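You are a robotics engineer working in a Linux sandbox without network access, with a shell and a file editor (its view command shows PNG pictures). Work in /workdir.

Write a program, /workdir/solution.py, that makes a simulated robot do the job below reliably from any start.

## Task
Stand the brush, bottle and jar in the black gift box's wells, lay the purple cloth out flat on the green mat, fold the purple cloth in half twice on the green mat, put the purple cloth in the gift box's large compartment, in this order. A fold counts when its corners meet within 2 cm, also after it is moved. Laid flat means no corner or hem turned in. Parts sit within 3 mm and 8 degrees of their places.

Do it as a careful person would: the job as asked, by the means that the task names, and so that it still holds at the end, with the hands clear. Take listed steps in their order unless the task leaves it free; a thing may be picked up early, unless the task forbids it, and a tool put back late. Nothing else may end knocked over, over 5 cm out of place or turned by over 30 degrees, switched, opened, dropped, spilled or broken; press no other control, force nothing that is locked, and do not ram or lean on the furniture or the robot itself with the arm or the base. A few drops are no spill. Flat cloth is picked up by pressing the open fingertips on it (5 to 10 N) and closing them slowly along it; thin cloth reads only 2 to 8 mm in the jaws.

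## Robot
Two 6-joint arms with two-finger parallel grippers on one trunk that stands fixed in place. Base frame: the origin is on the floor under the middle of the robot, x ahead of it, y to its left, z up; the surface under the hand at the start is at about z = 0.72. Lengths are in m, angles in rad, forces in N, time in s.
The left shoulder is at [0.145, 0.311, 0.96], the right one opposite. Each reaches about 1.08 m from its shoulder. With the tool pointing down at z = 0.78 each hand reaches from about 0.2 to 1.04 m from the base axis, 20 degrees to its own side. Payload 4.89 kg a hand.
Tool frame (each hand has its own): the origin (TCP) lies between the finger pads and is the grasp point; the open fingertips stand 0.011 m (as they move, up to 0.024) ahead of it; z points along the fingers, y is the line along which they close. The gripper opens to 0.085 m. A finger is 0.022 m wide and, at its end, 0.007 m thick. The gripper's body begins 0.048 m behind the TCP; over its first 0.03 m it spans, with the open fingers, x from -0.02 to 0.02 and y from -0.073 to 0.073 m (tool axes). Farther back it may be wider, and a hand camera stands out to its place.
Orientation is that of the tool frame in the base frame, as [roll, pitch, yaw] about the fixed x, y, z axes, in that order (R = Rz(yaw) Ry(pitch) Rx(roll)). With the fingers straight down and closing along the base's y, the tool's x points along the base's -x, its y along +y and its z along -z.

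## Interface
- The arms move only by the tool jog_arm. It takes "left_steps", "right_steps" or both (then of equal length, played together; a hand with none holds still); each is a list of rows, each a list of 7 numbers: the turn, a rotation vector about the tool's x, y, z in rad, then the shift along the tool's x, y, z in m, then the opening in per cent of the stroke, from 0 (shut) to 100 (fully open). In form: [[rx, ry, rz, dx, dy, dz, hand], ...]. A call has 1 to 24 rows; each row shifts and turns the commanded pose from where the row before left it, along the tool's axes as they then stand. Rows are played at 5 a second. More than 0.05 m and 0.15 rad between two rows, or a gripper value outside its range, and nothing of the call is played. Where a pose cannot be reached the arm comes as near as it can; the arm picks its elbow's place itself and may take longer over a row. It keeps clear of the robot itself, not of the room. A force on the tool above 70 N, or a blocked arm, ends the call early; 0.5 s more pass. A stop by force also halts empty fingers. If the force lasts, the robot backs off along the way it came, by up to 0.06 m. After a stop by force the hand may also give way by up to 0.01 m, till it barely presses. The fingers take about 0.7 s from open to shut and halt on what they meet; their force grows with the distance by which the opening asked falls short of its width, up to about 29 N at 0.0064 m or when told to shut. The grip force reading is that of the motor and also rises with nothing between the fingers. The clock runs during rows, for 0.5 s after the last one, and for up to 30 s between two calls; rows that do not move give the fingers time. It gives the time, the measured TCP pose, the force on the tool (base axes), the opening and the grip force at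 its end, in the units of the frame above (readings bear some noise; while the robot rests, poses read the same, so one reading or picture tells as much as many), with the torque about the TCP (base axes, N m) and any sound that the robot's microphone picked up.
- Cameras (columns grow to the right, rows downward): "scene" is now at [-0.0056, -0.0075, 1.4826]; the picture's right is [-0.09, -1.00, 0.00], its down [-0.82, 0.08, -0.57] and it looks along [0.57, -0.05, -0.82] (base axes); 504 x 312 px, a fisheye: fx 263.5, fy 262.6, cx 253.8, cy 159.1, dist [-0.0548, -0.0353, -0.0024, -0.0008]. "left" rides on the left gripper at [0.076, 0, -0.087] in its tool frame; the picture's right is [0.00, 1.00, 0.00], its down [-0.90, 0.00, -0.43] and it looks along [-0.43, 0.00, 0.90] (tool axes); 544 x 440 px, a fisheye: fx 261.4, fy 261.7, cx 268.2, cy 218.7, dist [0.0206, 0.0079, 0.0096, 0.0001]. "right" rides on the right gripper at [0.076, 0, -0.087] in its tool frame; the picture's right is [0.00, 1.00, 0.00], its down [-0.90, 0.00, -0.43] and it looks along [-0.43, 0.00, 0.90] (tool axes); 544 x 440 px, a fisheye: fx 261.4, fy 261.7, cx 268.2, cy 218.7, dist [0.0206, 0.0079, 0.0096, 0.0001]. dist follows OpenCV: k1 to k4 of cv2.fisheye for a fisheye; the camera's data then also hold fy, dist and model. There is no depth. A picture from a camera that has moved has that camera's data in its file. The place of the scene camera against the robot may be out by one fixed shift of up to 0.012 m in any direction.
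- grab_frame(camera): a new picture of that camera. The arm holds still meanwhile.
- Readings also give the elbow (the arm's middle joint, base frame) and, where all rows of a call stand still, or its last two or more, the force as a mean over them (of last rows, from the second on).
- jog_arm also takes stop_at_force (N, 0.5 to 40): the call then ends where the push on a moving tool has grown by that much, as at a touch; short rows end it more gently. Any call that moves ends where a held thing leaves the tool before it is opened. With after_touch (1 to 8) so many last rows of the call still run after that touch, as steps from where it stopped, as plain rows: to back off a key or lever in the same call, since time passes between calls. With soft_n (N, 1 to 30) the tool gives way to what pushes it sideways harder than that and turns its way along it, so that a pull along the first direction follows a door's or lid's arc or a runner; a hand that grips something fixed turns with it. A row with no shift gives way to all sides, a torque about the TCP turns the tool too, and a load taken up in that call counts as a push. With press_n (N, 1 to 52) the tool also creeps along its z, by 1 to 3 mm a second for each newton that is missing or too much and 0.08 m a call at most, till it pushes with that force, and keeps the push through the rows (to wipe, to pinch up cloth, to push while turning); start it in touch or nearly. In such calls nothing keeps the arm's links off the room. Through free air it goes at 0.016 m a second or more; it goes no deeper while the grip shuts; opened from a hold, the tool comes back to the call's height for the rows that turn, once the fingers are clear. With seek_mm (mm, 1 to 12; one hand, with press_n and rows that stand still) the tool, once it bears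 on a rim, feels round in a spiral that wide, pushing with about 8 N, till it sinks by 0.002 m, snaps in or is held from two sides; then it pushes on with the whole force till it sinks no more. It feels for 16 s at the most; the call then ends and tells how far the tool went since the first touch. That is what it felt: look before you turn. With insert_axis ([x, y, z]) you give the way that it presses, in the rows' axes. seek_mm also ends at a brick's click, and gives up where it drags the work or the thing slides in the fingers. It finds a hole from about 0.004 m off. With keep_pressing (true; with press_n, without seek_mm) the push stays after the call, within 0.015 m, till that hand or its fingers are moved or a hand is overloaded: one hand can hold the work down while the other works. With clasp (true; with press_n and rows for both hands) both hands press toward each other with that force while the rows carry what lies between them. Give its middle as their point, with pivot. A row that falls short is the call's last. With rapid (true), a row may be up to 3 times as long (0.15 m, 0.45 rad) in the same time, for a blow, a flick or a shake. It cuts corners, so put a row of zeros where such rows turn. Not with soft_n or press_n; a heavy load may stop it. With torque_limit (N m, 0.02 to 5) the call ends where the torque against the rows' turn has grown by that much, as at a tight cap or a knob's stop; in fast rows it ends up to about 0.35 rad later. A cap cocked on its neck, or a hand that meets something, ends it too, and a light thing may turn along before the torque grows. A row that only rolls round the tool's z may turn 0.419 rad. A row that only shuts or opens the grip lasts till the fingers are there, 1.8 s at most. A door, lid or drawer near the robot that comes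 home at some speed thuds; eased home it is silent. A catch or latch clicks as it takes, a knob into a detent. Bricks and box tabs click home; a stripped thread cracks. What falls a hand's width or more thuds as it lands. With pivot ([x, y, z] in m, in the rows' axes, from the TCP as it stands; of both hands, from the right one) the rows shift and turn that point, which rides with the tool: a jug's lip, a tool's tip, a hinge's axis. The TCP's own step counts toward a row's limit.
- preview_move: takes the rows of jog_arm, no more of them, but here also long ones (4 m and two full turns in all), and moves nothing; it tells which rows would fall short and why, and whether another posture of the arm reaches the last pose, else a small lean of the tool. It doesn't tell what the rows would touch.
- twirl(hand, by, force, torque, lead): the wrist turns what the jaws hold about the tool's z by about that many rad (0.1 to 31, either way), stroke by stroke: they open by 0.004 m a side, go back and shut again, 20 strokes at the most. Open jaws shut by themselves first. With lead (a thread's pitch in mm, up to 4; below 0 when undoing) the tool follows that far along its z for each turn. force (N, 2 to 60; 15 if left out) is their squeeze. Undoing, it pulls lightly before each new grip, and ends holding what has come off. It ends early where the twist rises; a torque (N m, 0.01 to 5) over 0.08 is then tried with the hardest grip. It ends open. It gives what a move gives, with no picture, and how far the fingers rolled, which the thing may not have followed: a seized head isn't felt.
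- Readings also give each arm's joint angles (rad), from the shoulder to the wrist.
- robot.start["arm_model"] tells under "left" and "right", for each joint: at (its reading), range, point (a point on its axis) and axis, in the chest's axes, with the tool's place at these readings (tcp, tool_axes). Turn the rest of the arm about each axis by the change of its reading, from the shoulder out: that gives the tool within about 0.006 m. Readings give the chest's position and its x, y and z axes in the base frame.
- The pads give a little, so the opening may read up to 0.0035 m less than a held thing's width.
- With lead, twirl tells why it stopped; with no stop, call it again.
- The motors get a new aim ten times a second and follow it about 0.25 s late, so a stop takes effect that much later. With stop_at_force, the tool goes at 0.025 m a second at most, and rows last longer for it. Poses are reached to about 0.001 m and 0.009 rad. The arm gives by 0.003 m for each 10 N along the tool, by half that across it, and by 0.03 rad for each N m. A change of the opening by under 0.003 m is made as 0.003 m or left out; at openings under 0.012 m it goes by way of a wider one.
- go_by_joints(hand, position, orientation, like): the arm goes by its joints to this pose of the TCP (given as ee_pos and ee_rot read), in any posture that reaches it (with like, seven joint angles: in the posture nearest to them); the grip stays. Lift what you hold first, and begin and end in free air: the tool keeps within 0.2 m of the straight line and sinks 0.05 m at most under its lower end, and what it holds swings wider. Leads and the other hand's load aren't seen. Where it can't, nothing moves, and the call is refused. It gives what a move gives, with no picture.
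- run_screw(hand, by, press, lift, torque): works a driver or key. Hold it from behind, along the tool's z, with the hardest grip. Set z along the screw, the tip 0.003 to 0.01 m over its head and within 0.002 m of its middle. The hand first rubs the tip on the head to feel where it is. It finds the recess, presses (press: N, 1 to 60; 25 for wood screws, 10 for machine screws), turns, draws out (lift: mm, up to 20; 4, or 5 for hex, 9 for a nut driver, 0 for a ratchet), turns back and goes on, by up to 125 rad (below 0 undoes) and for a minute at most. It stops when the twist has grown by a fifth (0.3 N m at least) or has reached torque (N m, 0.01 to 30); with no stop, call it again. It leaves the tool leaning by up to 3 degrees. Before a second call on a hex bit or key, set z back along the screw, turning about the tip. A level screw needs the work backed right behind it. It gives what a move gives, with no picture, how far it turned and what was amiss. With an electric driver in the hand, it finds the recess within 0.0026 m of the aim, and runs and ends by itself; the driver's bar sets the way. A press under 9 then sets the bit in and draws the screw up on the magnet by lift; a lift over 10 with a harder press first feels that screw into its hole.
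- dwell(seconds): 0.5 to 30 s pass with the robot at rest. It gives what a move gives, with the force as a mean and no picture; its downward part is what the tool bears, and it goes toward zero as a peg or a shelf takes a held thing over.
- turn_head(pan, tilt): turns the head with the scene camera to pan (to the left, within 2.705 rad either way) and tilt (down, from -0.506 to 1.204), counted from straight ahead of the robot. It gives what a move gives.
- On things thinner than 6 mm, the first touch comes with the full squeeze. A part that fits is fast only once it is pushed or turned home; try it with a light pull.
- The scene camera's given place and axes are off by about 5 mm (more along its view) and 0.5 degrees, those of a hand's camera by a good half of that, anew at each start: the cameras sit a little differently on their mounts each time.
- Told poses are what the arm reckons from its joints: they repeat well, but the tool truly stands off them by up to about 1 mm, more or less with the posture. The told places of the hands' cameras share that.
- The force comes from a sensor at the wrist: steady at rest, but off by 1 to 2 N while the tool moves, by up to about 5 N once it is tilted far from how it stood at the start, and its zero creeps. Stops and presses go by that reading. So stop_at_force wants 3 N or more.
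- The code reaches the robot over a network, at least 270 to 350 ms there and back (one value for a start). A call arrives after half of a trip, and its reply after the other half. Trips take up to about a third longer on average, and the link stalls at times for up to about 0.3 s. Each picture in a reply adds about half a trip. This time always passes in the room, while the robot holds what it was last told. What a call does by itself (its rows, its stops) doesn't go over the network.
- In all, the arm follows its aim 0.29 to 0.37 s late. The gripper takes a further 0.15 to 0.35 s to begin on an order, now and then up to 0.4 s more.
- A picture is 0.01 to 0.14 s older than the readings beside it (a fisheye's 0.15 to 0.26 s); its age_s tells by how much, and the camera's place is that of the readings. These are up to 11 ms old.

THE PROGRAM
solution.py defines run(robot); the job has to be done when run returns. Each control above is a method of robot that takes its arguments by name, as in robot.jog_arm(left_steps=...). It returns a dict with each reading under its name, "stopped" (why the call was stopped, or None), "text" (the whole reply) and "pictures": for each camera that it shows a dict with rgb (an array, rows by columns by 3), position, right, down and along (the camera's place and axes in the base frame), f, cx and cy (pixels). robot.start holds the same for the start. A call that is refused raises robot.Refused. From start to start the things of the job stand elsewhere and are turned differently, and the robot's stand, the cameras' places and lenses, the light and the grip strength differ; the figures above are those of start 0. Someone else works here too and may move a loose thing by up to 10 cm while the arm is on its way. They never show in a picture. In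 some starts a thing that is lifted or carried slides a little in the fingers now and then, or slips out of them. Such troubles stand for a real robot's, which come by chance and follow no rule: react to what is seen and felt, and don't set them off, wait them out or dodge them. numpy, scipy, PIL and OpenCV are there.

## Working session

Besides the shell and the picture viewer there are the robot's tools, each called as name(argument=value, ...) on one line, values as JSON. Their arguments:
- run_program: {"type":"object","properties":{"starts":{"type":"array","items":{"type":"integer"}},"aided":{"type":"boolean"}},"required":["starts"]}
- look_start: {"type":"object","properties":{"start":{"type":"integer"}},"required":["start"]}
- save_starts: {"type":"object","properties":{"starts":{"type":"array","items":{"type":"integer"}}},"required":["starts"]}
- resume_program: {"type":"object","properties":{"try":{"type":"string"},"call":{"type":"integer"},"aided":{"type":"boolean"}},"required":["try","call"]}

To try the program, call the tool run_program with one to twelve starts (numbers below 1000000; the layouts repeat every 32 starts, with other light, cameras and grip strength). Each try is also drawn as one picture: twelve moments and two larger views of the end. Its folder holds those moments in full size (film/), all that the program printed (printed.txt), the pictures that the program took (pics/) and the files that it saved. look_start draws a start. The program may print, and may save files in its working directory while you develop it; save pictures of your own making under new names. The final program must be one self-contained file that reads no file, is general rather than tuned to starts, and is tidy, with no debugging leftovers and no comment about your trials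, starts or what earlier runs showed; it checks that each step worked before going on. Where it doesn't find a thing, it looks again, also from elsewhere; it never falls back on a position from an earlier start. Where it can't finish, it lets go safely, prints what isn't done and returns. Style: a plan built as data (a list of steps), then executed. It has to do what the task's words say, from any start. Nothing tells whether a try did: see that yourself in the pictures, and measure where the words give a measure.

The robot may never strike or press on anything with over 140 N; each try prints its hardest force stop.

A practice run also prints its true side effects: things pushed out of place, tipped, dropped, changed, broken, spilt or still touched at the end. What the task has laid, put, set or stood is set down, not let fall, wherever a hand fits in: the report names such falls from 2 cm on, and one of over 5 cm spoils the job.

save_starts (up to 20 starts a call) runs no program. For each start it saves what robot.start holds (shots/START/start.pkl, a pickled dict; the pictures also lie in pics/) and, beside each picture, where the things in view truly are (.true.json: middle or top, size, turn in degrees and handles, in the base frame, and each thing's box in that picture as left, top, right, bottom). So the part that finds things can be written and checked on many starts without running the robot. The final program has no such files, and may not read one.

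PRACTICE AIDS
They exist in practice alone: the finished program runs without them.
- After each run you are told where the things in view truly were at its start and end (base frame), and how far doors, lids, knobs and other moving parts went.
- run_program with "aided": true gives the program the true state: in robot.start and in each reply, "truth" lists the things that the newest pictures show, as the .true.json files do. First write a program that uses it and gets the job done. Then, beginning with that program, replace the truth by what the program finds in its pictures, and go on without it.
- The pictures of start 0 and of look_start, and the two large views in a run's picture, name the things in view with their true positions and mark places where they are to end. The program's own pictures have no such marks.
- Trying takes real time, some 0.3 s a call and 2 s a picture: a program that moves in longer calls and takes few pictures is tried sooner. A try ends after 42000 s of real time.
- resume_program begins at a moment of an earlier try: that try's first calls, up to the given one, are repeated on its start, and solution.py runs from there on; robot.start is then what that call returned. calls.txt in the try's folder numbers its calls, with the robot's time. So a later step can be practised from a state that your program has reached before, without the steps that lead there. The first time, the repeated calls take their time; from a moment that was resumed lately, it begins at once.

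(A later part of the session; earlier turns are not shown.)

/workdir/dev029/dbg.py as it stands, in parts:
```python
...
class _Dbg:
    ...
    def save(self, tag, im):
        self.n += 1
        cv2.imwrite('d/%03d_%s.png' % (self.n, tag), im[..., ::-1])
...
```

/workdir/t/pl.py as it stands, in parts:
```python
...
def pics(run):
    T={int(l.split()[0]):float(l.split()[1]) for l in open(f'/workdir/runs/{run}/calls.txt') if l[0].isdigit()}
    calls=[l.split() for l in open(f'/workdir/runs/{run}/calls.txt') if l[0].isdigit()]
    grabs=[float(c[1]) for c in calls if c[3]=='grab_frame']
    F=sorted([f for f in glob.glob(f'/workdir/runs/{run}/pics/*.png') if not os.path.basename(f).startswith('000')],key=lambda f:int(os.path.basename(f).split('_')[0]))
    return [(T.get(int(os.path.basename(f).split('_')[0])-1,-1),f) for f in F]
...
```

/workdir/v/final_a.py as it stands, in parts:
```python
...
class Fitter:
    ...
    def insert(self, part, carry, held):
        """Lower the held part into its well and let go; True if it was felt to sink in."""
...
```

```bash
cd /workdir; cat > t/crop.py <<'EOF'
"""crop.py RUN first last [cols] [size]: montage of the pictures, cropped round the cloth"""
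import sys, glob, os, numpy as np, cv2
from PIL import Image, ImageDraw
def crop(f,size):
    im=np.array(Image.open(f).convert('RGB')); r,g,b=np.log(cv2.GaussianBlur(im.astype(np.float32),(0,0),0.7)+6).transpose(2,0,1)
    m=(np.minimum(r+b-2*g-0.36,2*np.minimum(r-g+0.03,b-g-0.15))>0).astype(np.uint8)
    m=cv2.morphologyEx(m,cv2.MORPH_OPEN,np.ones((5,5),np.uint8))
    n,l,st,_=cv2.connectedComponentsWithStats(m)
    if n>1:
        x,y,w,h,_=st[1+st[1:,4].argmax()]; s=max(w,h)//2+14; cx,cy=x+w//2,y+h//2
        I=Image.fromarray(im).crop((cx-s,cy-s,cx+s,cy+s))
    else: I=Image.fromarray(im)
    I=I.resize((size,size),Image.BICUBIC); ImageDraw.Draw(I).text((2,2),f.split('_start')[1][:3]+' '+os.path.basename(f)[:-4],fill=(255,255,0)); return I
def mont(F,cols,size,out='/workdir/v/a.png'):
    W=Image.new('RGB',(cols*size,(len(F)+cols-1)//cols*size))
    for k,f in enumerate(F): W.paste(crop(f,size),(k%cols*size,k//cols*size))
    W.save(out)
def files(run,a,b): return [f for f in sorted(glob.glob(f'/workdir/runs/{run}/pics/*.png'),key=lambda f:int(os.path.basename(f).split('_')[0])) if a<=int(os.path.basename(f).split('_')[0])<=b]
if __name__=='__main__':
    mont(files(sys.argv[1],int(sys.argv[2]),int(sys.argv[3])),int(sys.argv[4]),int(sys.argv[5]))
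EOF
python t/crop.py 030_start200 268 392 6 320; grep -n grab runs/030_start200/calls.txt | tail -42 | tr '\n' ';'; ls runs/030_start200/pics/*.png | tail -42 | xargs -n1 basename | tr '\n' ' '
```

```text
232:232 590.6 s grab_frame;234:234 594.4 s grab_frame;251:251 642.5 s grab_frame;253:253 645.8 s grab_frame;255:255 649.7 s grab_frame;269:269 687.1 s grab_frame;271:271 690.5 s grab_frame;273:273 694.3 s grab_frame;275:275 697.8 s grab_frame;277:277 701.1 s grab_frame;279:279 705.0 s grab_frame;281:281 712.8 s grab_frame;282:282 713.4 s grab_frame;289:289 744.6 s grab_frame;290:290 745.1 s grab_frame;298:298 775.6 s grab_frame;300:300 781.8 s grab_frame;302:302 789.2 s grab_frame;303:303 789.8 s grab_frame;317:317 832.2 s grab_frame;319:319 838.4 s grab_frame;322:322 847.6 s grab_frame;323:323 848.1 s grab_frame;330:330 864.6 s grab_frame;331:331 865.1 s grab_frame;338:338 890.0 s grab_frame;340:340 896.2 s grab_frame;342:342 902.6 s grab_frame;354:354 932.7 s grab_frame;356:356 938.9 s grab_frame;358:358 945.4 s grab_frame;370:370 975.6 s grab_frame;372:372 981.8 s grab_frame;375:375 990.0 s grab_frame;377:377 995.0 s grab_frame;379:379 1000.2 s grab_frame;382:382 1011.0 s grab_frame;395:395 1043.1 s grab_frame;397:397 1049.3 s grab_frame;399:399 1053.0 s grab_frame;401:401 1058.1 s grab_frame;403:403 1063.1 s grab_frame;273_right.png 275_right.png 293_right.png 296_right.png 298_right.png 313_right.png 315_right.png 317_right.png 319_right.png 321_right.png 323_right.png 325_left.png 326_right.png 334_left.png 335_right.png 344_right.png 346_right.png 348_right.png 349_left.png 364_right.png 366_right.png 370_right.png 371_left.png 378_left.png 379_right.png 387_right.png 389_right.png 391_right.png 403_right.png 406_right.png 408_right.png 420_right.png 422_right.png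 426_left.png 428_left.png 430_left.png 433_left.png 447_left.png 449_left.png 451_left.png 453_left.png 455_left.png 
```

View /workdir/v/a.png

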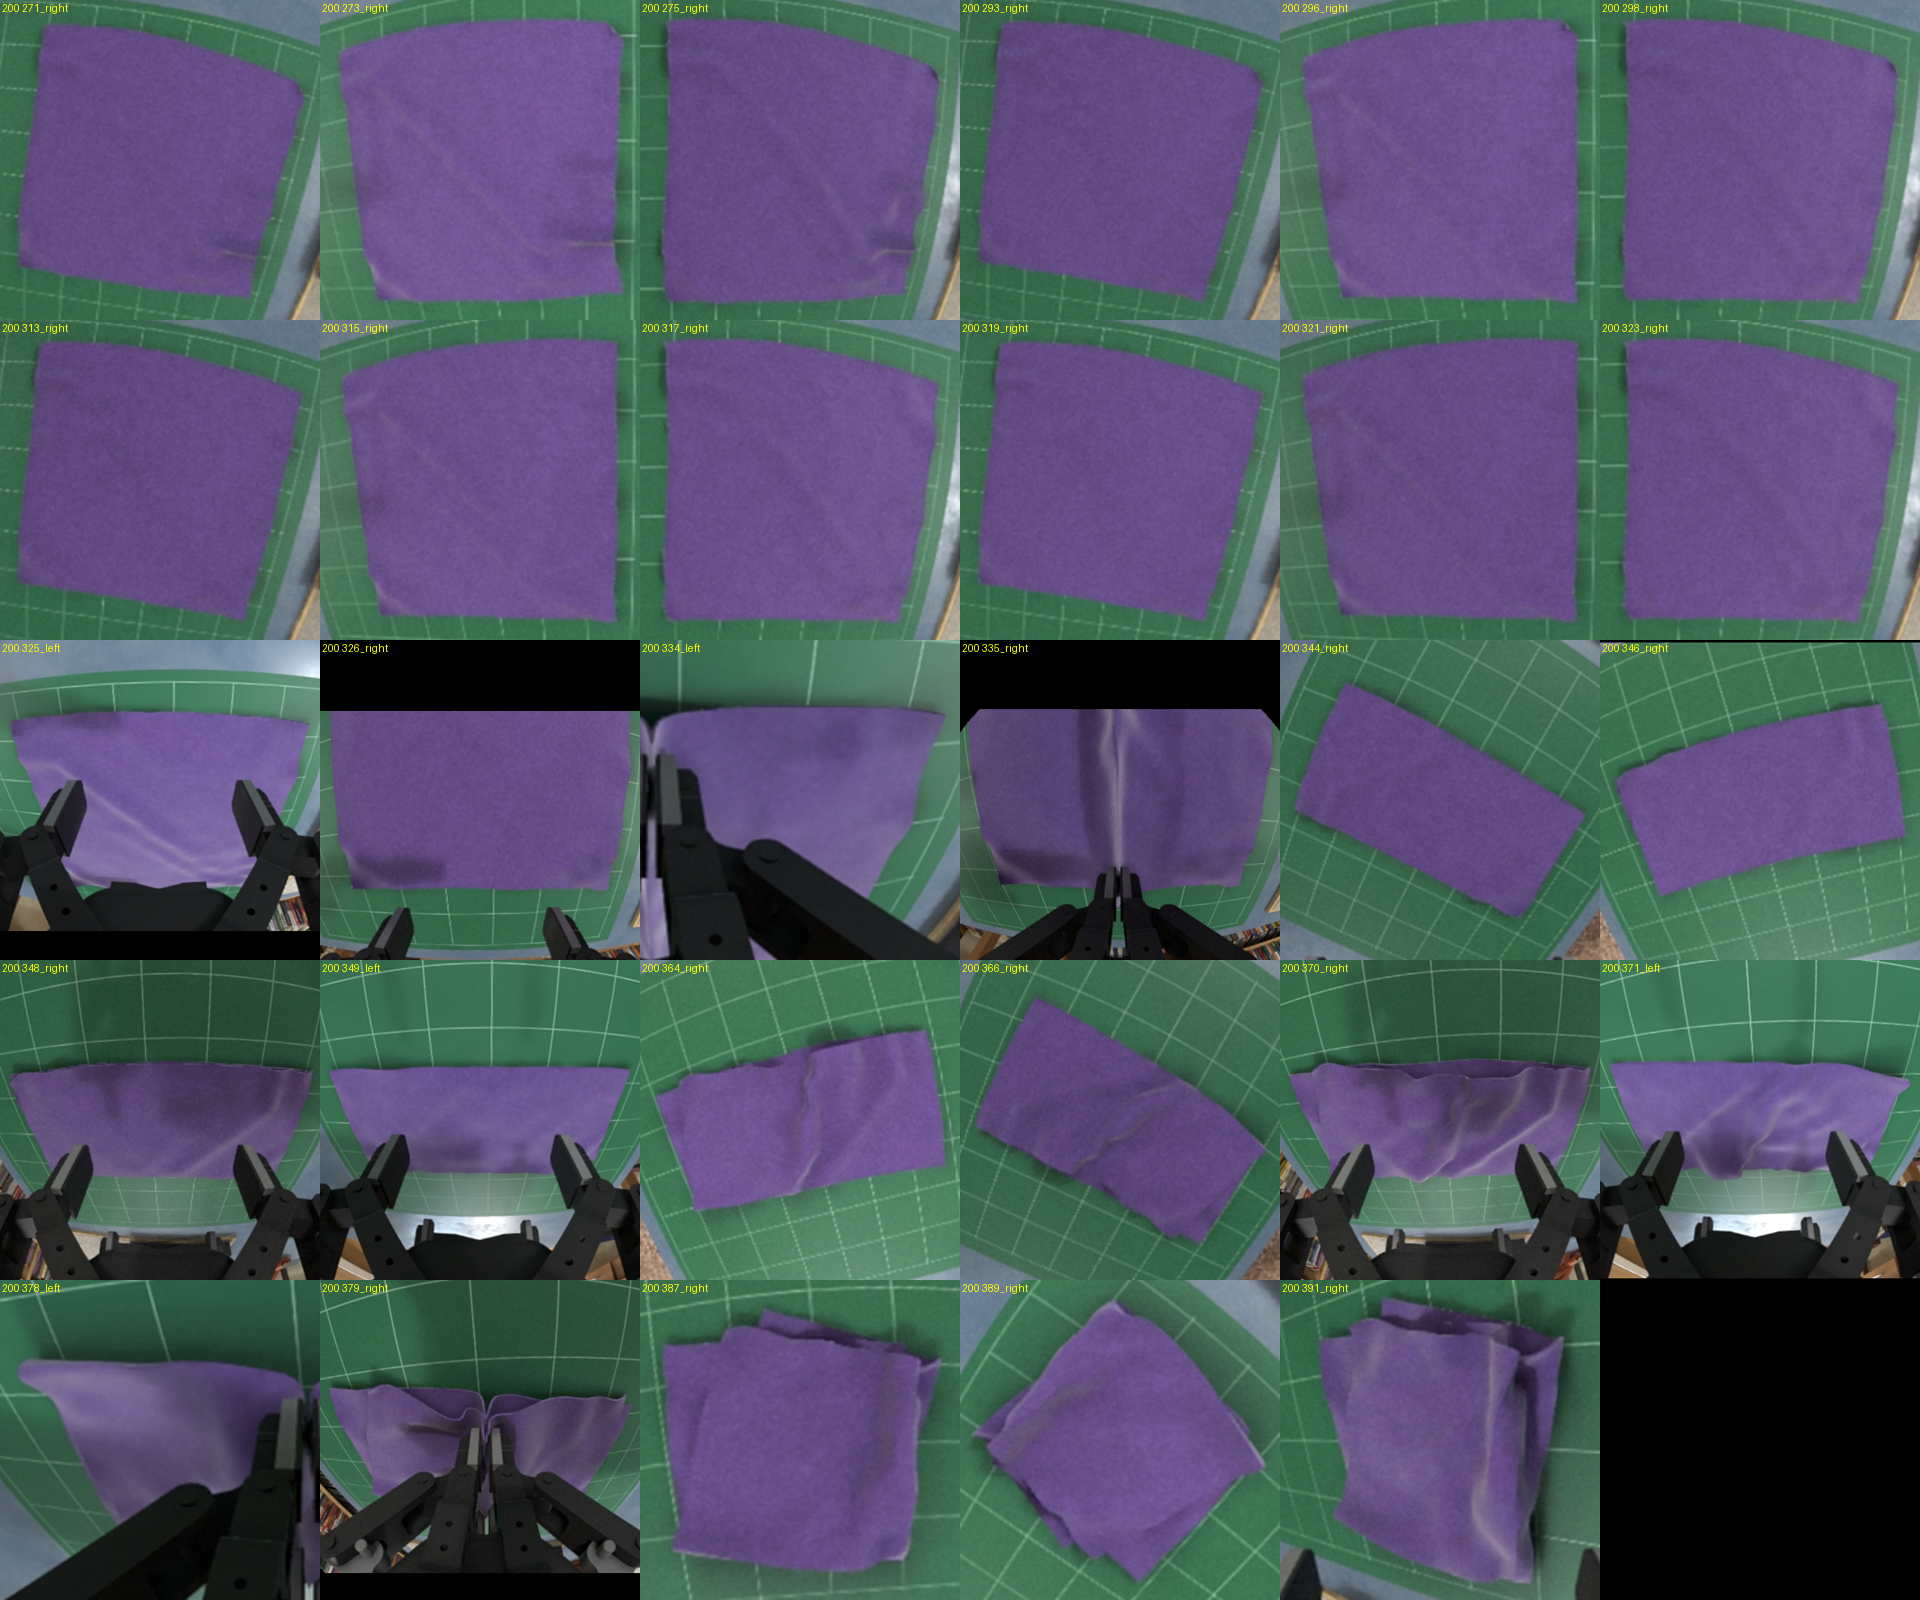

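```bash
cd /workdir; python - <<'EOF'
import sys; sys.path.insert(0,'t')
from crop import *
def last(run,n): return files(run,1,9999)[-n:]
F=last('030_start200',13)[:10]+[f for f in last('030_start203',25)]
print([os.path.basename(f) for f in F])
mont(F,7,280)
EOF
```

```text
['406_right.png', '408_right.png', '420_right.png', '422_right.png', '426_left.png', '428_left.png', '430_left.png', '433_left.png', '447_left.png', '449_left.png', '368_right.png', '371_left.png', '372_right.png', '380_left.png', '381_right.png', '389_right.png', '391_right.png', '394_right.png', '395_left.png', '402_left.png', '403_right.png', '411_right.png', '413_right.png', '416_right.png', '429_right.png', '431_right.png', '433_right.png', '435_right.png', '437_right.png', '439_right.png', '454_left.png', '456_left.png', '458_left.png', '460_left.png', '462_left.png']
```

View /workdir/v/a.png

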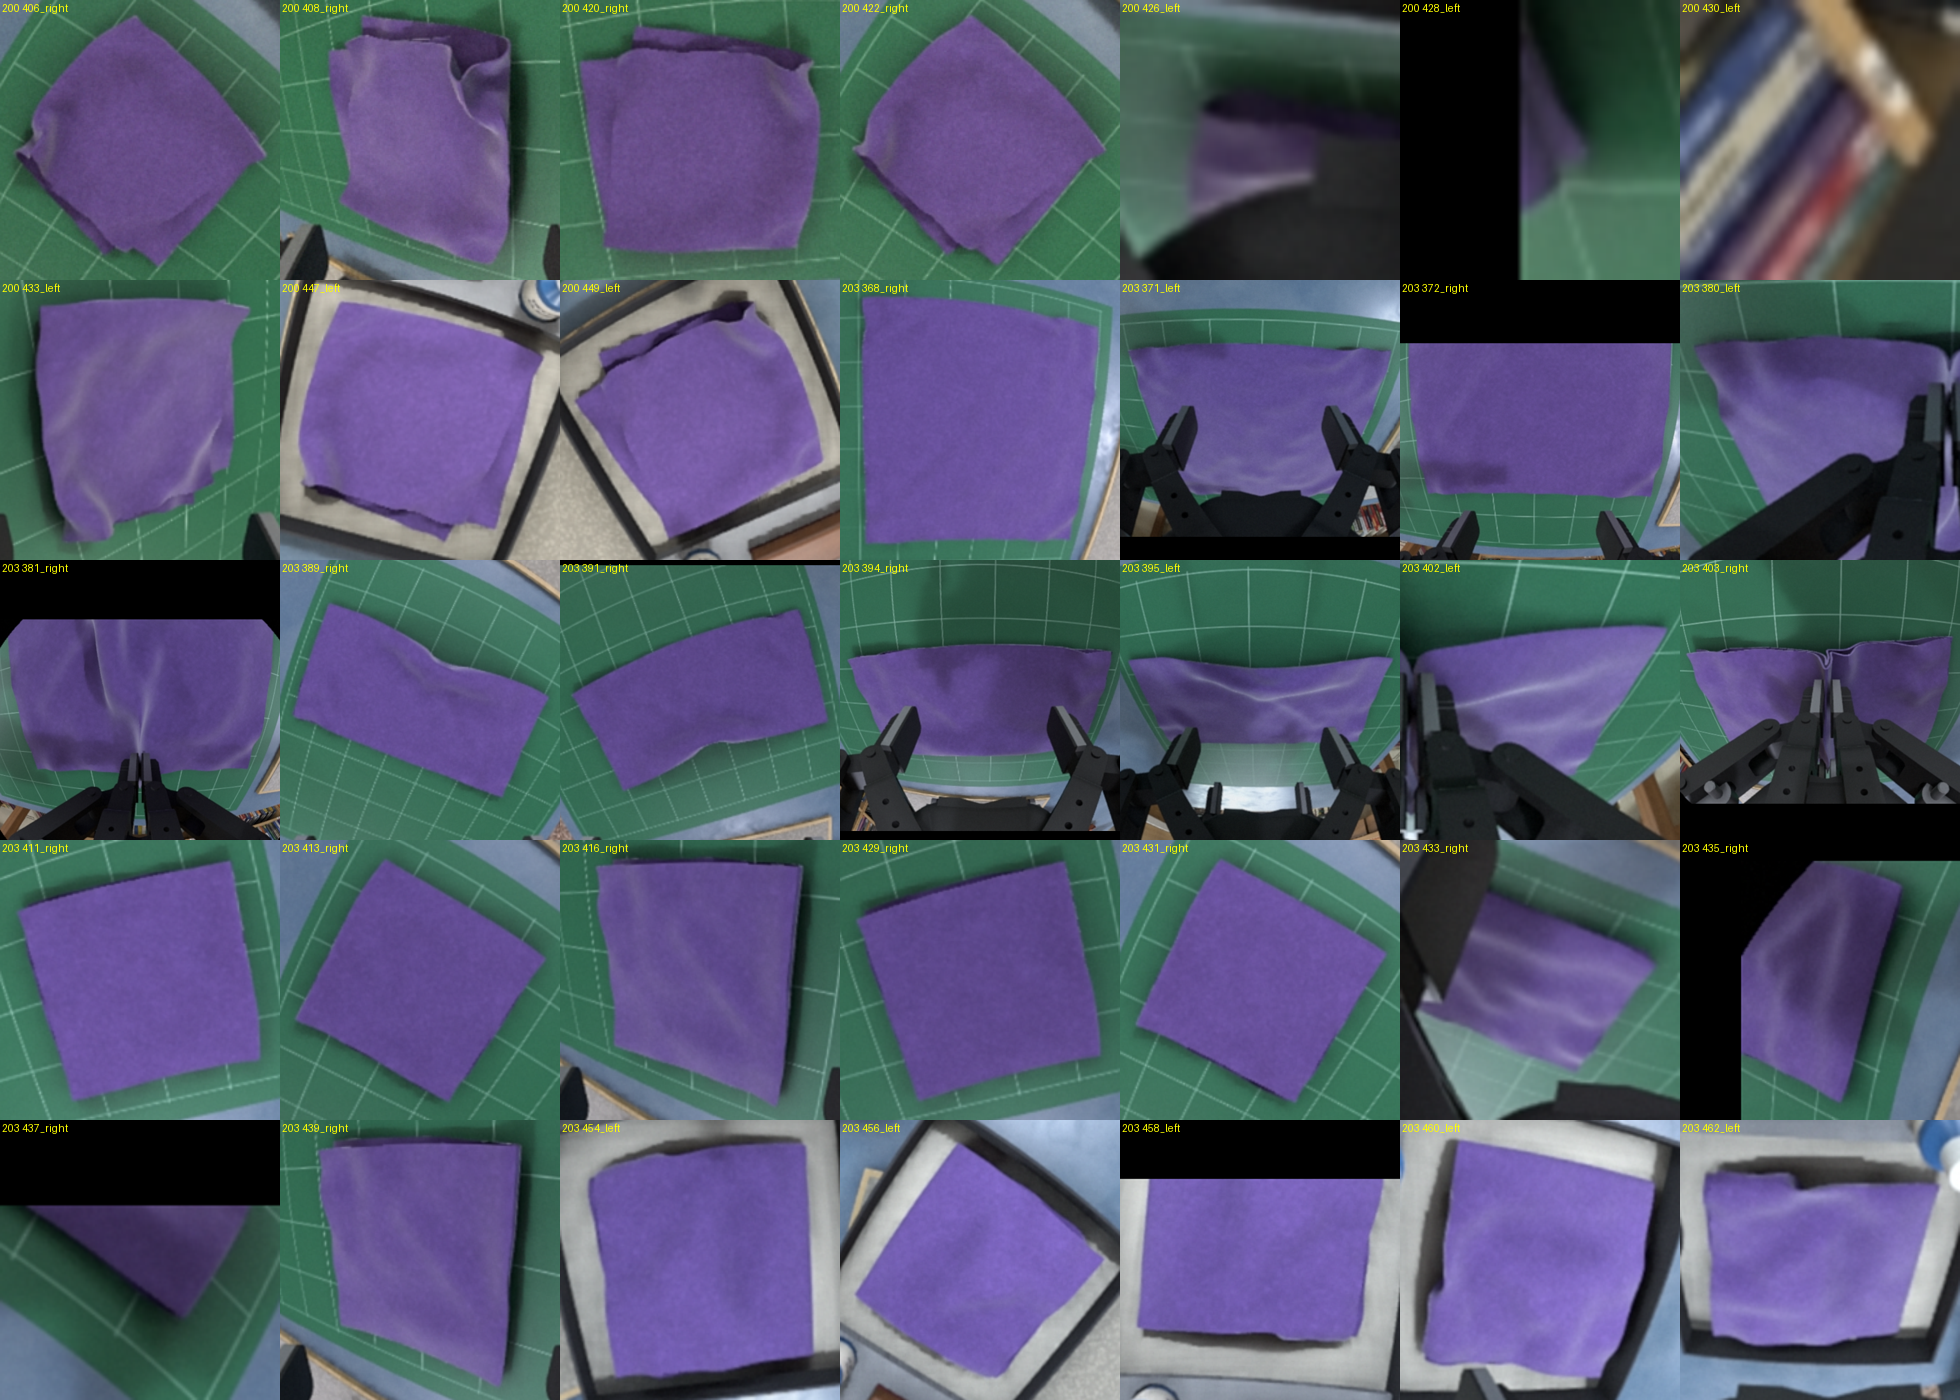

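```bash
cd /workdir; python - <<'EOF'
import sys; sys.path.insert(0,'t')
from crop import *
F=[]
for s in (210,206,201,202,204,205,207,209):
    run=f'030_start{s}'; A=files(run,1,9999)
    calls=[l.split() for l in open(f'runs/{run}/calls.txt') if l[0].isdigit()]
    grabs=[float(c[1]) for c in calls if c[3]=='grab_frame']
    assert len(grabs)==len(A),(len(grabs),len(A))
    P=open(f'runs/{run}/printed.txt').read().split('\n')
    def when(key): return [float(l.split()[0]) for l in P if key in l][-1]
    def before(t,n): 
        i=max(k for k,g in enumerate(grabs) if g<=t+0.6); return A[i-n+1:i+1]
    i=A.index(before(when('large compartment: done'),1)[0])
    F+=before(when('again: done'),1)+before(when('layers of the purple cloth: done'),2)+[A[i-2]]+A[i-1:i+1]+A[i+1:i+4]
mont(F,9,220)
EOF
```

```text
(no output)
```

View /workdir/v/a.png

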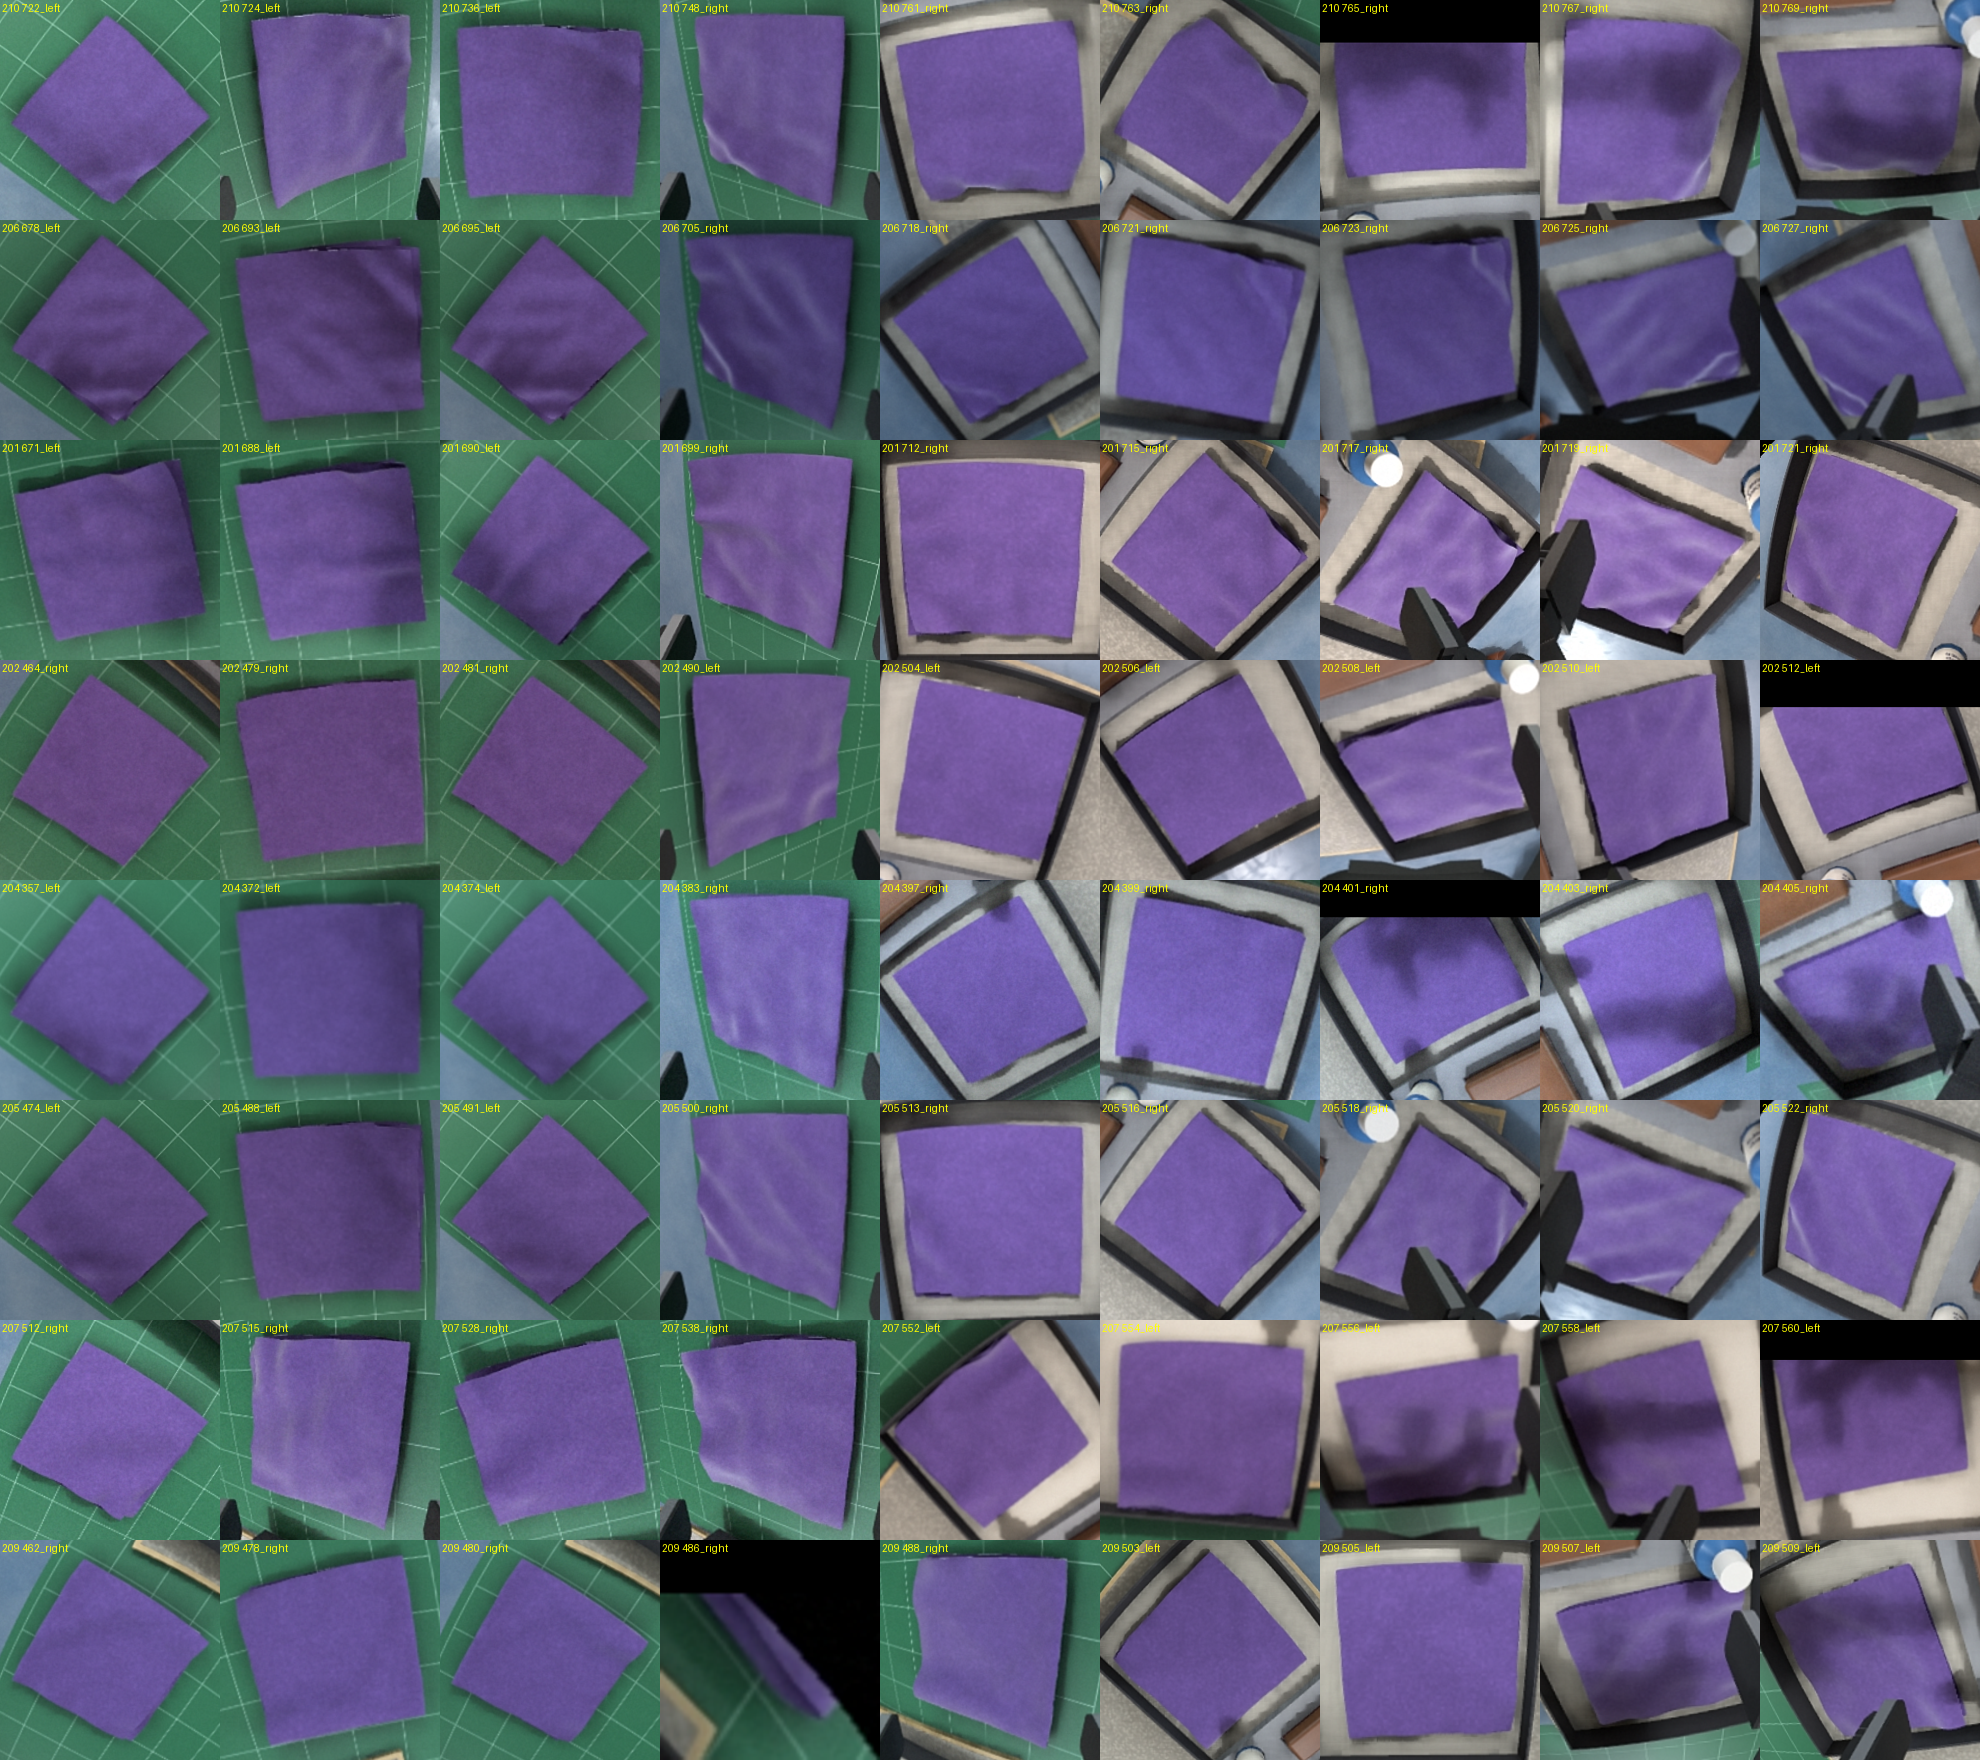

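```bash
cd /workdir; grep -n -i "rim\|stow" dev/e1[3-9].py dev/e2*.py dev/old13_fold.py dev/old16/fold.py dev021/fold.py 2>/dev/null | cut -c1-230 | head -40; grep -n "^BOX\|^COMPARTMENT\|^BOARD\|^MAT\|^INSERT\|^WELL" dev/things.py; cat dev/e21.py; cat dev/dbg.py
```

```text
dev/e14.py:10:                lays=["ABCD", "BCDA", "CDAB", "DABC", "FGDB", "GFBD"][k % 6], sweep=[0.02, 0.045][k // 3 % 2], stow=[ST[k % 4], ST[(k + 1 + k // 4) % 5]])
dev/e14.py:38:            F.stow(0)
dev/e14.py:39:            if DBG.now() < V['cap'] + 220: F.stow(1)
dev/e15.py:10:                stow=["free", "pressed", "free", "pressed", "ridge"][k % 5])
dev/old13_fold.py:2:# ---------------------------------------------------------------- folding and stowing the cloth
dev/old13_fold.py:63:    def stow(self, outline):
dev/old13_fold.py:69:        where, margin, opening, press, heel = V["stow"]
dev/old13_fold.py:76:        DBG.log("stow pinch", V["stow"]); DBG.held("pinched3", arms, [hand], way, True)  # dbg
dev/old13_fold.py:99:        DBG.log("home", ((home[:2] - room.mat) @ np.c_[room.out, room.to_box] * 1000).round(), "off lead/left", ((outline.corners.mean(0) - home[:2]) @ np.c_[lead, leftward(lead)] * 1000).round()); DBG.state("
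dev/old16/fold.py:2:# ---------------------------------------------------------------- folding and stowing the cloth
dev/old16/fold.py:96:    def stow(self, outline):
dev/old16/fold.py:100:        margin, opening, press, heel, pin = V["stow"]
dev/old16/fold.py:106:        DBG.log("stow pinch", V["stow"]); DBG.rel("pinched3", arms, [hand], way, True)  # dbg
dev/old16/fold.py:126:        DBG.log("off lead/left", ((outline.corners.mean(0) - home[:2]) @ np.c_[lead, leftward(lead)] * 1000).round()); DBG.state("stowed", room, outline, 0.13); DBG.folded(2, lead)  # dbg
dev021/fold.py:2:# ---------------------------------------------------------------- folding and stowing the cloth
dev021/fold.py:26:    def stowing_cost(self, middle, spine):
dev021/fold.py:154:        self.lay_doubled(SIDE / 2, V["run"], 0.006, self.stowing_cost)
dev021/fold.py:161:    def best_stowing(self, hand, hang, aside):
dev021/fold.py:174:        DBG.log("     stowing", [round(float(each[0]), 2) for each in options])  # dbg
dev021/fold.py:177:    def stow(self, attempt):
dev021/fold.py:180:        DBG.log("     stow hand", hand, "box hand", room.box_hand)  # dbg
dev021/fold.py:190:        finish, holding, turn = self.best_stowing(hand, hang, (here - hems) @ leftward(spine))
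dev021/fold.py:209:        DBG.log("off lead/left", ((self.outline.middle - home[:2]) @ np.c_[lead, leftward(lead)] * 1000).round()); DBG.closeup("stowed", hands, self.outline.middle - 0.04 * sum(self.folds), 0.125)  # dbg
4:MAT = np.array([0.42, 0.44])     # its depth, and its width toward the gift box
5:MAT_GREEN = np.array([-0.6, -0.26])
57:BOX = np.array([0.29, 0.2, 0.03])
58:BOARD = np.array([0.31, 0.34, 0.008])    # the box stands on a board
59:BOX_WALL, BOX_FLOOR, WELL_FLOOR, INSERT_TOP = 0.003, 0.004, 0.008, 0.016
60:COMPARTMENT = np.array([-0.045, 0.0, BOX_FLOOR])

ORDER = [160, 162, 165, 166, 167, 169, 171, 173, 176, 179, 186, 189]
K = ORDER.index(START) if START in ORDER else 0
Workplace.has_time = lambda self: time.time() - DBG.t0 < 6000
V = {}


def variant(k):
    return {}


def lay_variant(name, hang):
    long = [(hang + 0.145, hang + 0.04, 0.0), (hang + 0.145, hang + 0.025, 0.0), (hang + 0.125, hang, 0.0), (hang + 0.07, hang - 0.009, 0.2),
            (hang + 0.006, hang - 0.02, 0.5), (0.65 * hang, 0.55 * hang, 0.9), (0.043, 0.03, 1.0)]
    short = [(hang + 0.056, hang + 0.04, 0.0), (hang + 0.056, hang + 0.025, 0.0), (hang + 0.011, hang, 0.3), (hang - 0.024, 0.75 * hang, 0.7), (0.048, 0.032, 1.0)]
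    early = [(hang + 0.1, hang + 0.04, 0.0), (hang + 0.09, hang + 0.025, 1.0), (hang + 0.06, hang, 1.0), (hang + 0.006, hang - 0.02, 1.0), (0.65 * hang, 0.55 * hang, 1.0), (0.043, 0.03, 1.0)]
    low = [(hang + 0.145, hang + 0.04, 0.0), (hang + 0.145, hang + 0.025, 0.0), (hang + 0.11, hang, 0.3), (hang + 0.075, 0.75 * hang, 0.7), (0.145, 0.032, 1.0), (0.118, 0.011, 1.0)]
    return dict(A=(long, 0.6), B=(short, 0.45), C=(short, 0.6), D=(low, 0.6), E=(early, 0.6), F=(short, 0.6))[name]


def lays(F, attempt):
    room, hands = F.room, F.hands
    middle = F.outline.middle
    order = ["ABCDEF", "BDFACE", "CFEBAD", "DAECFB", "ECBFDA", "FEDCBA"][K % 6]
    for name in (order[k // 2 % 6] if K < 6 else order[k % 6] for k in range(24)):
        if time.time() - DBG.t0 > 7400:
            raise SystemExit
        try:
            if name == "F":
                F.tip = 0.3
            hold = F.take_spine(room.handiest(F.outline.middle), 0)
            path, most = lay_variant(name, hold.hang)
            laying = F.laying(hold, middle, 0.0, F.folds[1], SIDE / 4, most)
            F.lay_packet(hold, laying, path)
            DBG.log("LAID", name, round(laying.tip, 2), round(F.untidiness(), 4))
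            if F.untidiness() > 0.03:
                raise Spoilt("ruined")
        except Trouble as t:
            DBG.log("LAY FAILED", name, t)
            DBG.spreader.put_down()
            F.look_folded()
            if F.untidiness() > 0.02 or "inner layer" in str(t) and getattr(F, "thin", 0) >= 1:
                F.thin = 0
                raise Spoilt("ruined")
            F.thin = getattr(F, "thin", 0) + ("inner layer" in str(t))
    raise SystemExit


def run(robot):
    try:
        room = Workplace(robot)
        DBG.arms = room.arms; DBG.note(robot.start)
        plan = make_plan(room)
        DBG.spreader = plan[-3].put_down.__self__
        plan[-3] = plan[-3]._replace(action=functools.partial(lays, DBG.folder))
        DBG.log("undone", carry_out(plan, room))
    except (Trouble, SystemExit) as t:
        DBG.log('END', t)
    except Exception:
        DBG.log(traceback.format_exc()); print('crash')
    DBG.log('real', time.time() - DBG.t0)

import time, os, pickle, traceback
class _Dbg:
    def __init__(self):
        self.f = open('log.txt', 'w'); self.n = 0; self.arms = None; self.truth = {}; self.t0 = time.time(); self.views = 0
        os.makedirs('d', exist_ok=True)
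    def now(self):
        return self.arms.readings['t'] if self.arms else 0
    def log(self, *a):
        with np.printoptions(precision=4, suppress=True, linewidth=200):
            print('%6.1f' % self.now(), *a, file=self.f, flush=True)
    def note(self, r):
        for t in r.get('truth') or []:
            self.truth[t['name']] = t
    def saw(self, arms, cam, view):
        self.arms = arms; self.note(arms.readings); self.views += 1
        view.id = self.views; view.cam = cam; self.last = view
        pickle.dump(dict(view={k: v for k, v in view.__dict__.items()}, truth=dict(self.truth), readings={k: v for k, v in arms.readings.items() if k not in ('pictures', 'truth', 'text', 'arm_model')}), open('d/v%03d.pkl' % self.views, 'wb'))
    def corners(self):
        t = self.truth.get('purple cloth')
        return None if t is None else np.array(t['own_corners'])
    def cloth(self, tag):
        t = self.truth.get('purple cloth')
        if t:
            c = np.array(t['own_corners'])
            self.log(tag, 'TRUE open', t['lies_open'], 'top', t['top_z'], 'sides', np.linalg.norm(c - np.roll(c, -1, 0), axis=1).round(3), t['own_corners'], {k: v for k, v in t.items() if k not in ('name','centre','corners','own_corners','lies_open','top_z','box')})
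    def pic(self, tag, view, centre, half=0.27, marks=(), outline=None, z=0.722, size=360):
        ch = Chart(centre, half, 2 * half / size, z)
        im = view.sample(view.rgb, ch.points).copy()
        P = lambda p: tuple(int(round(x)) for x in ch.cells(p[:2]))
        if outline is not None:
            for p in outline[::3]: cv2.circle(im, P(p), 0, (255, 255, 255), -1)
        c = self.corners()
        if c is not None:
            for p in c: cv2.circle(im, P(p), 4, (255, 255, 0), 1)
        for p in marks: cv2.drawMarker(im, P(p), (255, 0, 0), cv2.MARKER_CROSS, 9, 1)
        im = np.ascontiguousarray(im.transpose(1, 0, 2)[::-1, ::-1])
        self.save(tag, im)
    def save(self, tag, im):
        self.n += 1
        cv2.imwrite('d/%03d_%s.png' % (self.n, tag), im[..., ::-1])
    NAMES = {'brush': 'velvet brush', 'bottle': 'cleaner bottle', 'jar': 'stylus gel jar'}
    def box(self, box, share):
        t = self.truth.get('black gift box')
        self.log('box', round(share, 2), t and ((box.place - t['centre'] + UP * 0.015) * 1000).round(1), t and round(np.degrees(wrap(bearing(box.axes[:, 0]) - np.radians(t['yaw']))), 1), 'tilt', round(np.degrees(box.tilt()), 1))
    def part(self, tag, part, frame, overlap):
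        t = self.truth.get(self.NAMES[part.name])
        self.log(tag, part.name, round(overlap, 2), frame and t and ((frame(UP * part.height / 2) - t['centre']) * 1000).round(1), frame and round(np.degrees(frame.tilt())), t and t['tilt'])
    def inhand(self, tag, fitter, part, hand, held):
        v = fitter.arms.look(hand); t = self.truth.get(self.NAMES[part.name]); tool = fitter.arms.frame(hand)
        want = tool * held.inverse(); f, o = part_closely(part, [v], want, (3, 1.5, 0.8)); m = UP * part.height / 2
        self.log('  inhand', tag, 'v', v.id, 'true', t and ((t['centre'] - want(m)) @ tool.axes * 1000).round(1), t and t['tilt'], 'seen', ((f(m) - want(m)) @ tool.axes * 1000).round(1), round(o, 2), 'open', fitter.arms.opening(hand))
        self.save(tag + part.name, v.rgb[100:380, 130:410])
    def seat(self, part):
        t, b = self.truth.get(self.NAMES[part.name]), self.truth.get('black gift box')
        if t and b:
            self.log('  TRUE seat', part.name, ((np.array(t['centre']) - b['centre'] + UP * (0.015 - part.height / 2)) @ turned(UP * np.radians(b['yaw'])) * 1000).round(1), 'tilt', t['tilt'], 'box', b['centre'], b['yaw'])
    def state(self, tag, room, outline=None, half=0.22, marks=()):
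        """true corners in the table's frame (out, to_box, height), mm"""
        t = self.truth.get('purple cloth')
        if t:
            c = np.array(t['own_corners']); r = np.c_[(c[:, :2] - room.mat) @ room.out, (c[:, :2] - room.mat) @ room.to_box, c[:, 2] - TABLE]
            self.log(tag, 'v', self.views, 'open', t['lies_open'], 'top', round((t['top_z'] - TABLE) * 1000), 'sides', (np.linalg.norm(c - np.roll(c, -1, 0), axis=1) * 1000).round().astype(int), 'dg', (np.linalg.norm(c[:2] - c[2:], axis=1) * 1000).round().astype(int), (r * 1000).round().astype(int).tolist())
        if outline is not None:
            self.log('     seen', round(outline.share, 2), (outline.sides * 1000).round().astype(int), 'gaps', (outline.gaps * 1000).round().astype(int), (outline.faults * 1000).round().astype(int), 'flaw', round(outline.flaw() * 1000, 1))
            self.pic(tag, self.last, outline.centre, half, marks, None)
    def heights(self, outline, heights):
        c = self.corners()
        if c is None: return
        c = c[[np.linalg.norm(c[:, :2] - p, axis=1).argmin() for p in outline.corners]]
        self.log('     heights v', self.views, (heights * 1000).round(), 'true', ((c[:, 2] - TABLE) * 1000).round(), 'gaps', (outline.gaps * 1000).round(), 'true', (((outline.corners - c[:, :2]) * outline.outward).sum(1) * 1000).round())
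    def held(self, tag, arms, hands, way, pic=False):
        """true corners against the fingertips (along way, leftward, up), mm"""
        self.truth.pop('purple cloth', None); v = arms.look(hands[0])
        if self.corners() is None: arms.look('scene')
        c = self.corners()
        if c is None: return
        for h in hands:
            d = c - arms.frame(h)(UP * 0.024); near = np.argsort(np.linalg.norm(d, axis=1))[:2 if len(hands) == 2 else 4]
            self.log('    ', tag, h, 'opening', arms.opening(h), (np.c_[d[near, :2] @ way, d[near, :2] @ leftward(way), d[near, 2]] * 1000).round().astype(int).tolist())
        if pic: self.save(tag, v.rgb[60:400, 100:440])
    def rel(self, tag, arms, hands, way, pic=False):
        """all true corners against the middle of the fingertips (along way, leftward, up), mm"""
        self.truth.pop('purple cloth', None); v = arms.look(hands[0])
        if self.corners() is None: arms.look('scene')
        c = self.corners()
        if c is None: return
        d = c - np.mean([arms.frame(h)(UP * 0.024) for h in hands], 0)
        self.log('    ', tag, 'v', v.id, [arms.opening(h) for h in hands], (np.c_[d[:, :2] @ way, d[:, :2] @ leftward(way), d[:, 2]] * 1000).round().astype(int).tolist())
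        if pic: self.save(tag, v.rgb[20:420, 40:504])
    first = 0.0; packet = False
    def closeup(self, tag, hands, xy, height):
        hands.watch(hands.room.handiest(xy), xy, height, (-1.3, 1.3)); self.log('     closeup', tag, 'v', self.views)
    def folded(self, times, way):
        c = self.corners()
        if c is None: return 0.0
        R = np.c_[way, leftward(way)]
        if times == 1:
            pairs = min(([(0, 1), (3, 2)], [(0, 3), (1, 2)]), key=lambda ps: sum(length(c[a] - c[b]) for a, b in ps))
            self.log('FOLDED1', [(round(length(c[a] - c[b]) * 1000), (np.append((c[a] - c[b])[:2] @ R, (c[a] - c[b])[2]) * 1000).round().astype(int).tolist()) for a, b in pairs])
            return max(length(c[a] - c[b]) for a, b in pairs)
        else:
            self.log('FOLDED2', round(np.linalg.norm(c[:, None] - c, axis=2).max() * 1000), (np.c_[(c - c.mean(0))[:, :2] @ R, c[:, 2] - TABLE] * 1000).round().astype(int).tolist())
DBG = _Dbg()
START = int(os.getcwd().split('start')[-1]) if 'start' in os.getcwd() else 0
```

```bash
cd /workdir; cat >> t/crop.py <<'EOF'
def timed(s,run='030'):
    run=f'{run}_start{s}'; A=files(run,1,9999)
    calls=[l.split() for l in open(f'/workdir/runs/{run}/calls.txt') if l[0].isdigit()]
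    return list(zip([float(c[1]) for c in calls if c[3]=='grab_frame'],A))
EOF
python - <<'EOF'
import sys; sys.path.insert(0,'t')
from crop import *
A=timed(208)
F=[f for t,f in A if 925<t<1030 or 1648<t<1715 or 1800<t<1850 or 2420<t<2495]
print([(round(t),os.path.basename(f)) for t,f in A if f in F])
mont(F,8,245)
EOF
```

```text
[(925, '419_right.png'), (929, '421_right.png'), (932, '423_right.png'), (935, '425_right.png'), (939, '427_right.png'), (947, '430_right.png'), (947, '431_left.png'), (968, '439_left.png'), (969, '440_right.png'), (1020, '448_right.png'), (1026, '450_right.png'), (1029, '452_right.png'), (1649, '711_right.png'), (1652, '713_right.png'), (1656, '715_right.png'), (1659, '717_right.png'), (1663, '719_right.png'), (1674, '722_left.png'), (1674, '723_right.png'), (1701, '730_left.png'), (1701, '731_right.png'), (1805, '774_left.png'), (1806, '775_right.png'), (1835, '782_left.png'), (1836, '783_right.png'), (2426, '1024_right.png'), (2427, '1025_left.png'), (2449, '1032_left.png'), (2449, '1033_right.png'), (2487, '1041_right.png'), (2493, '1043_right.png')]
```

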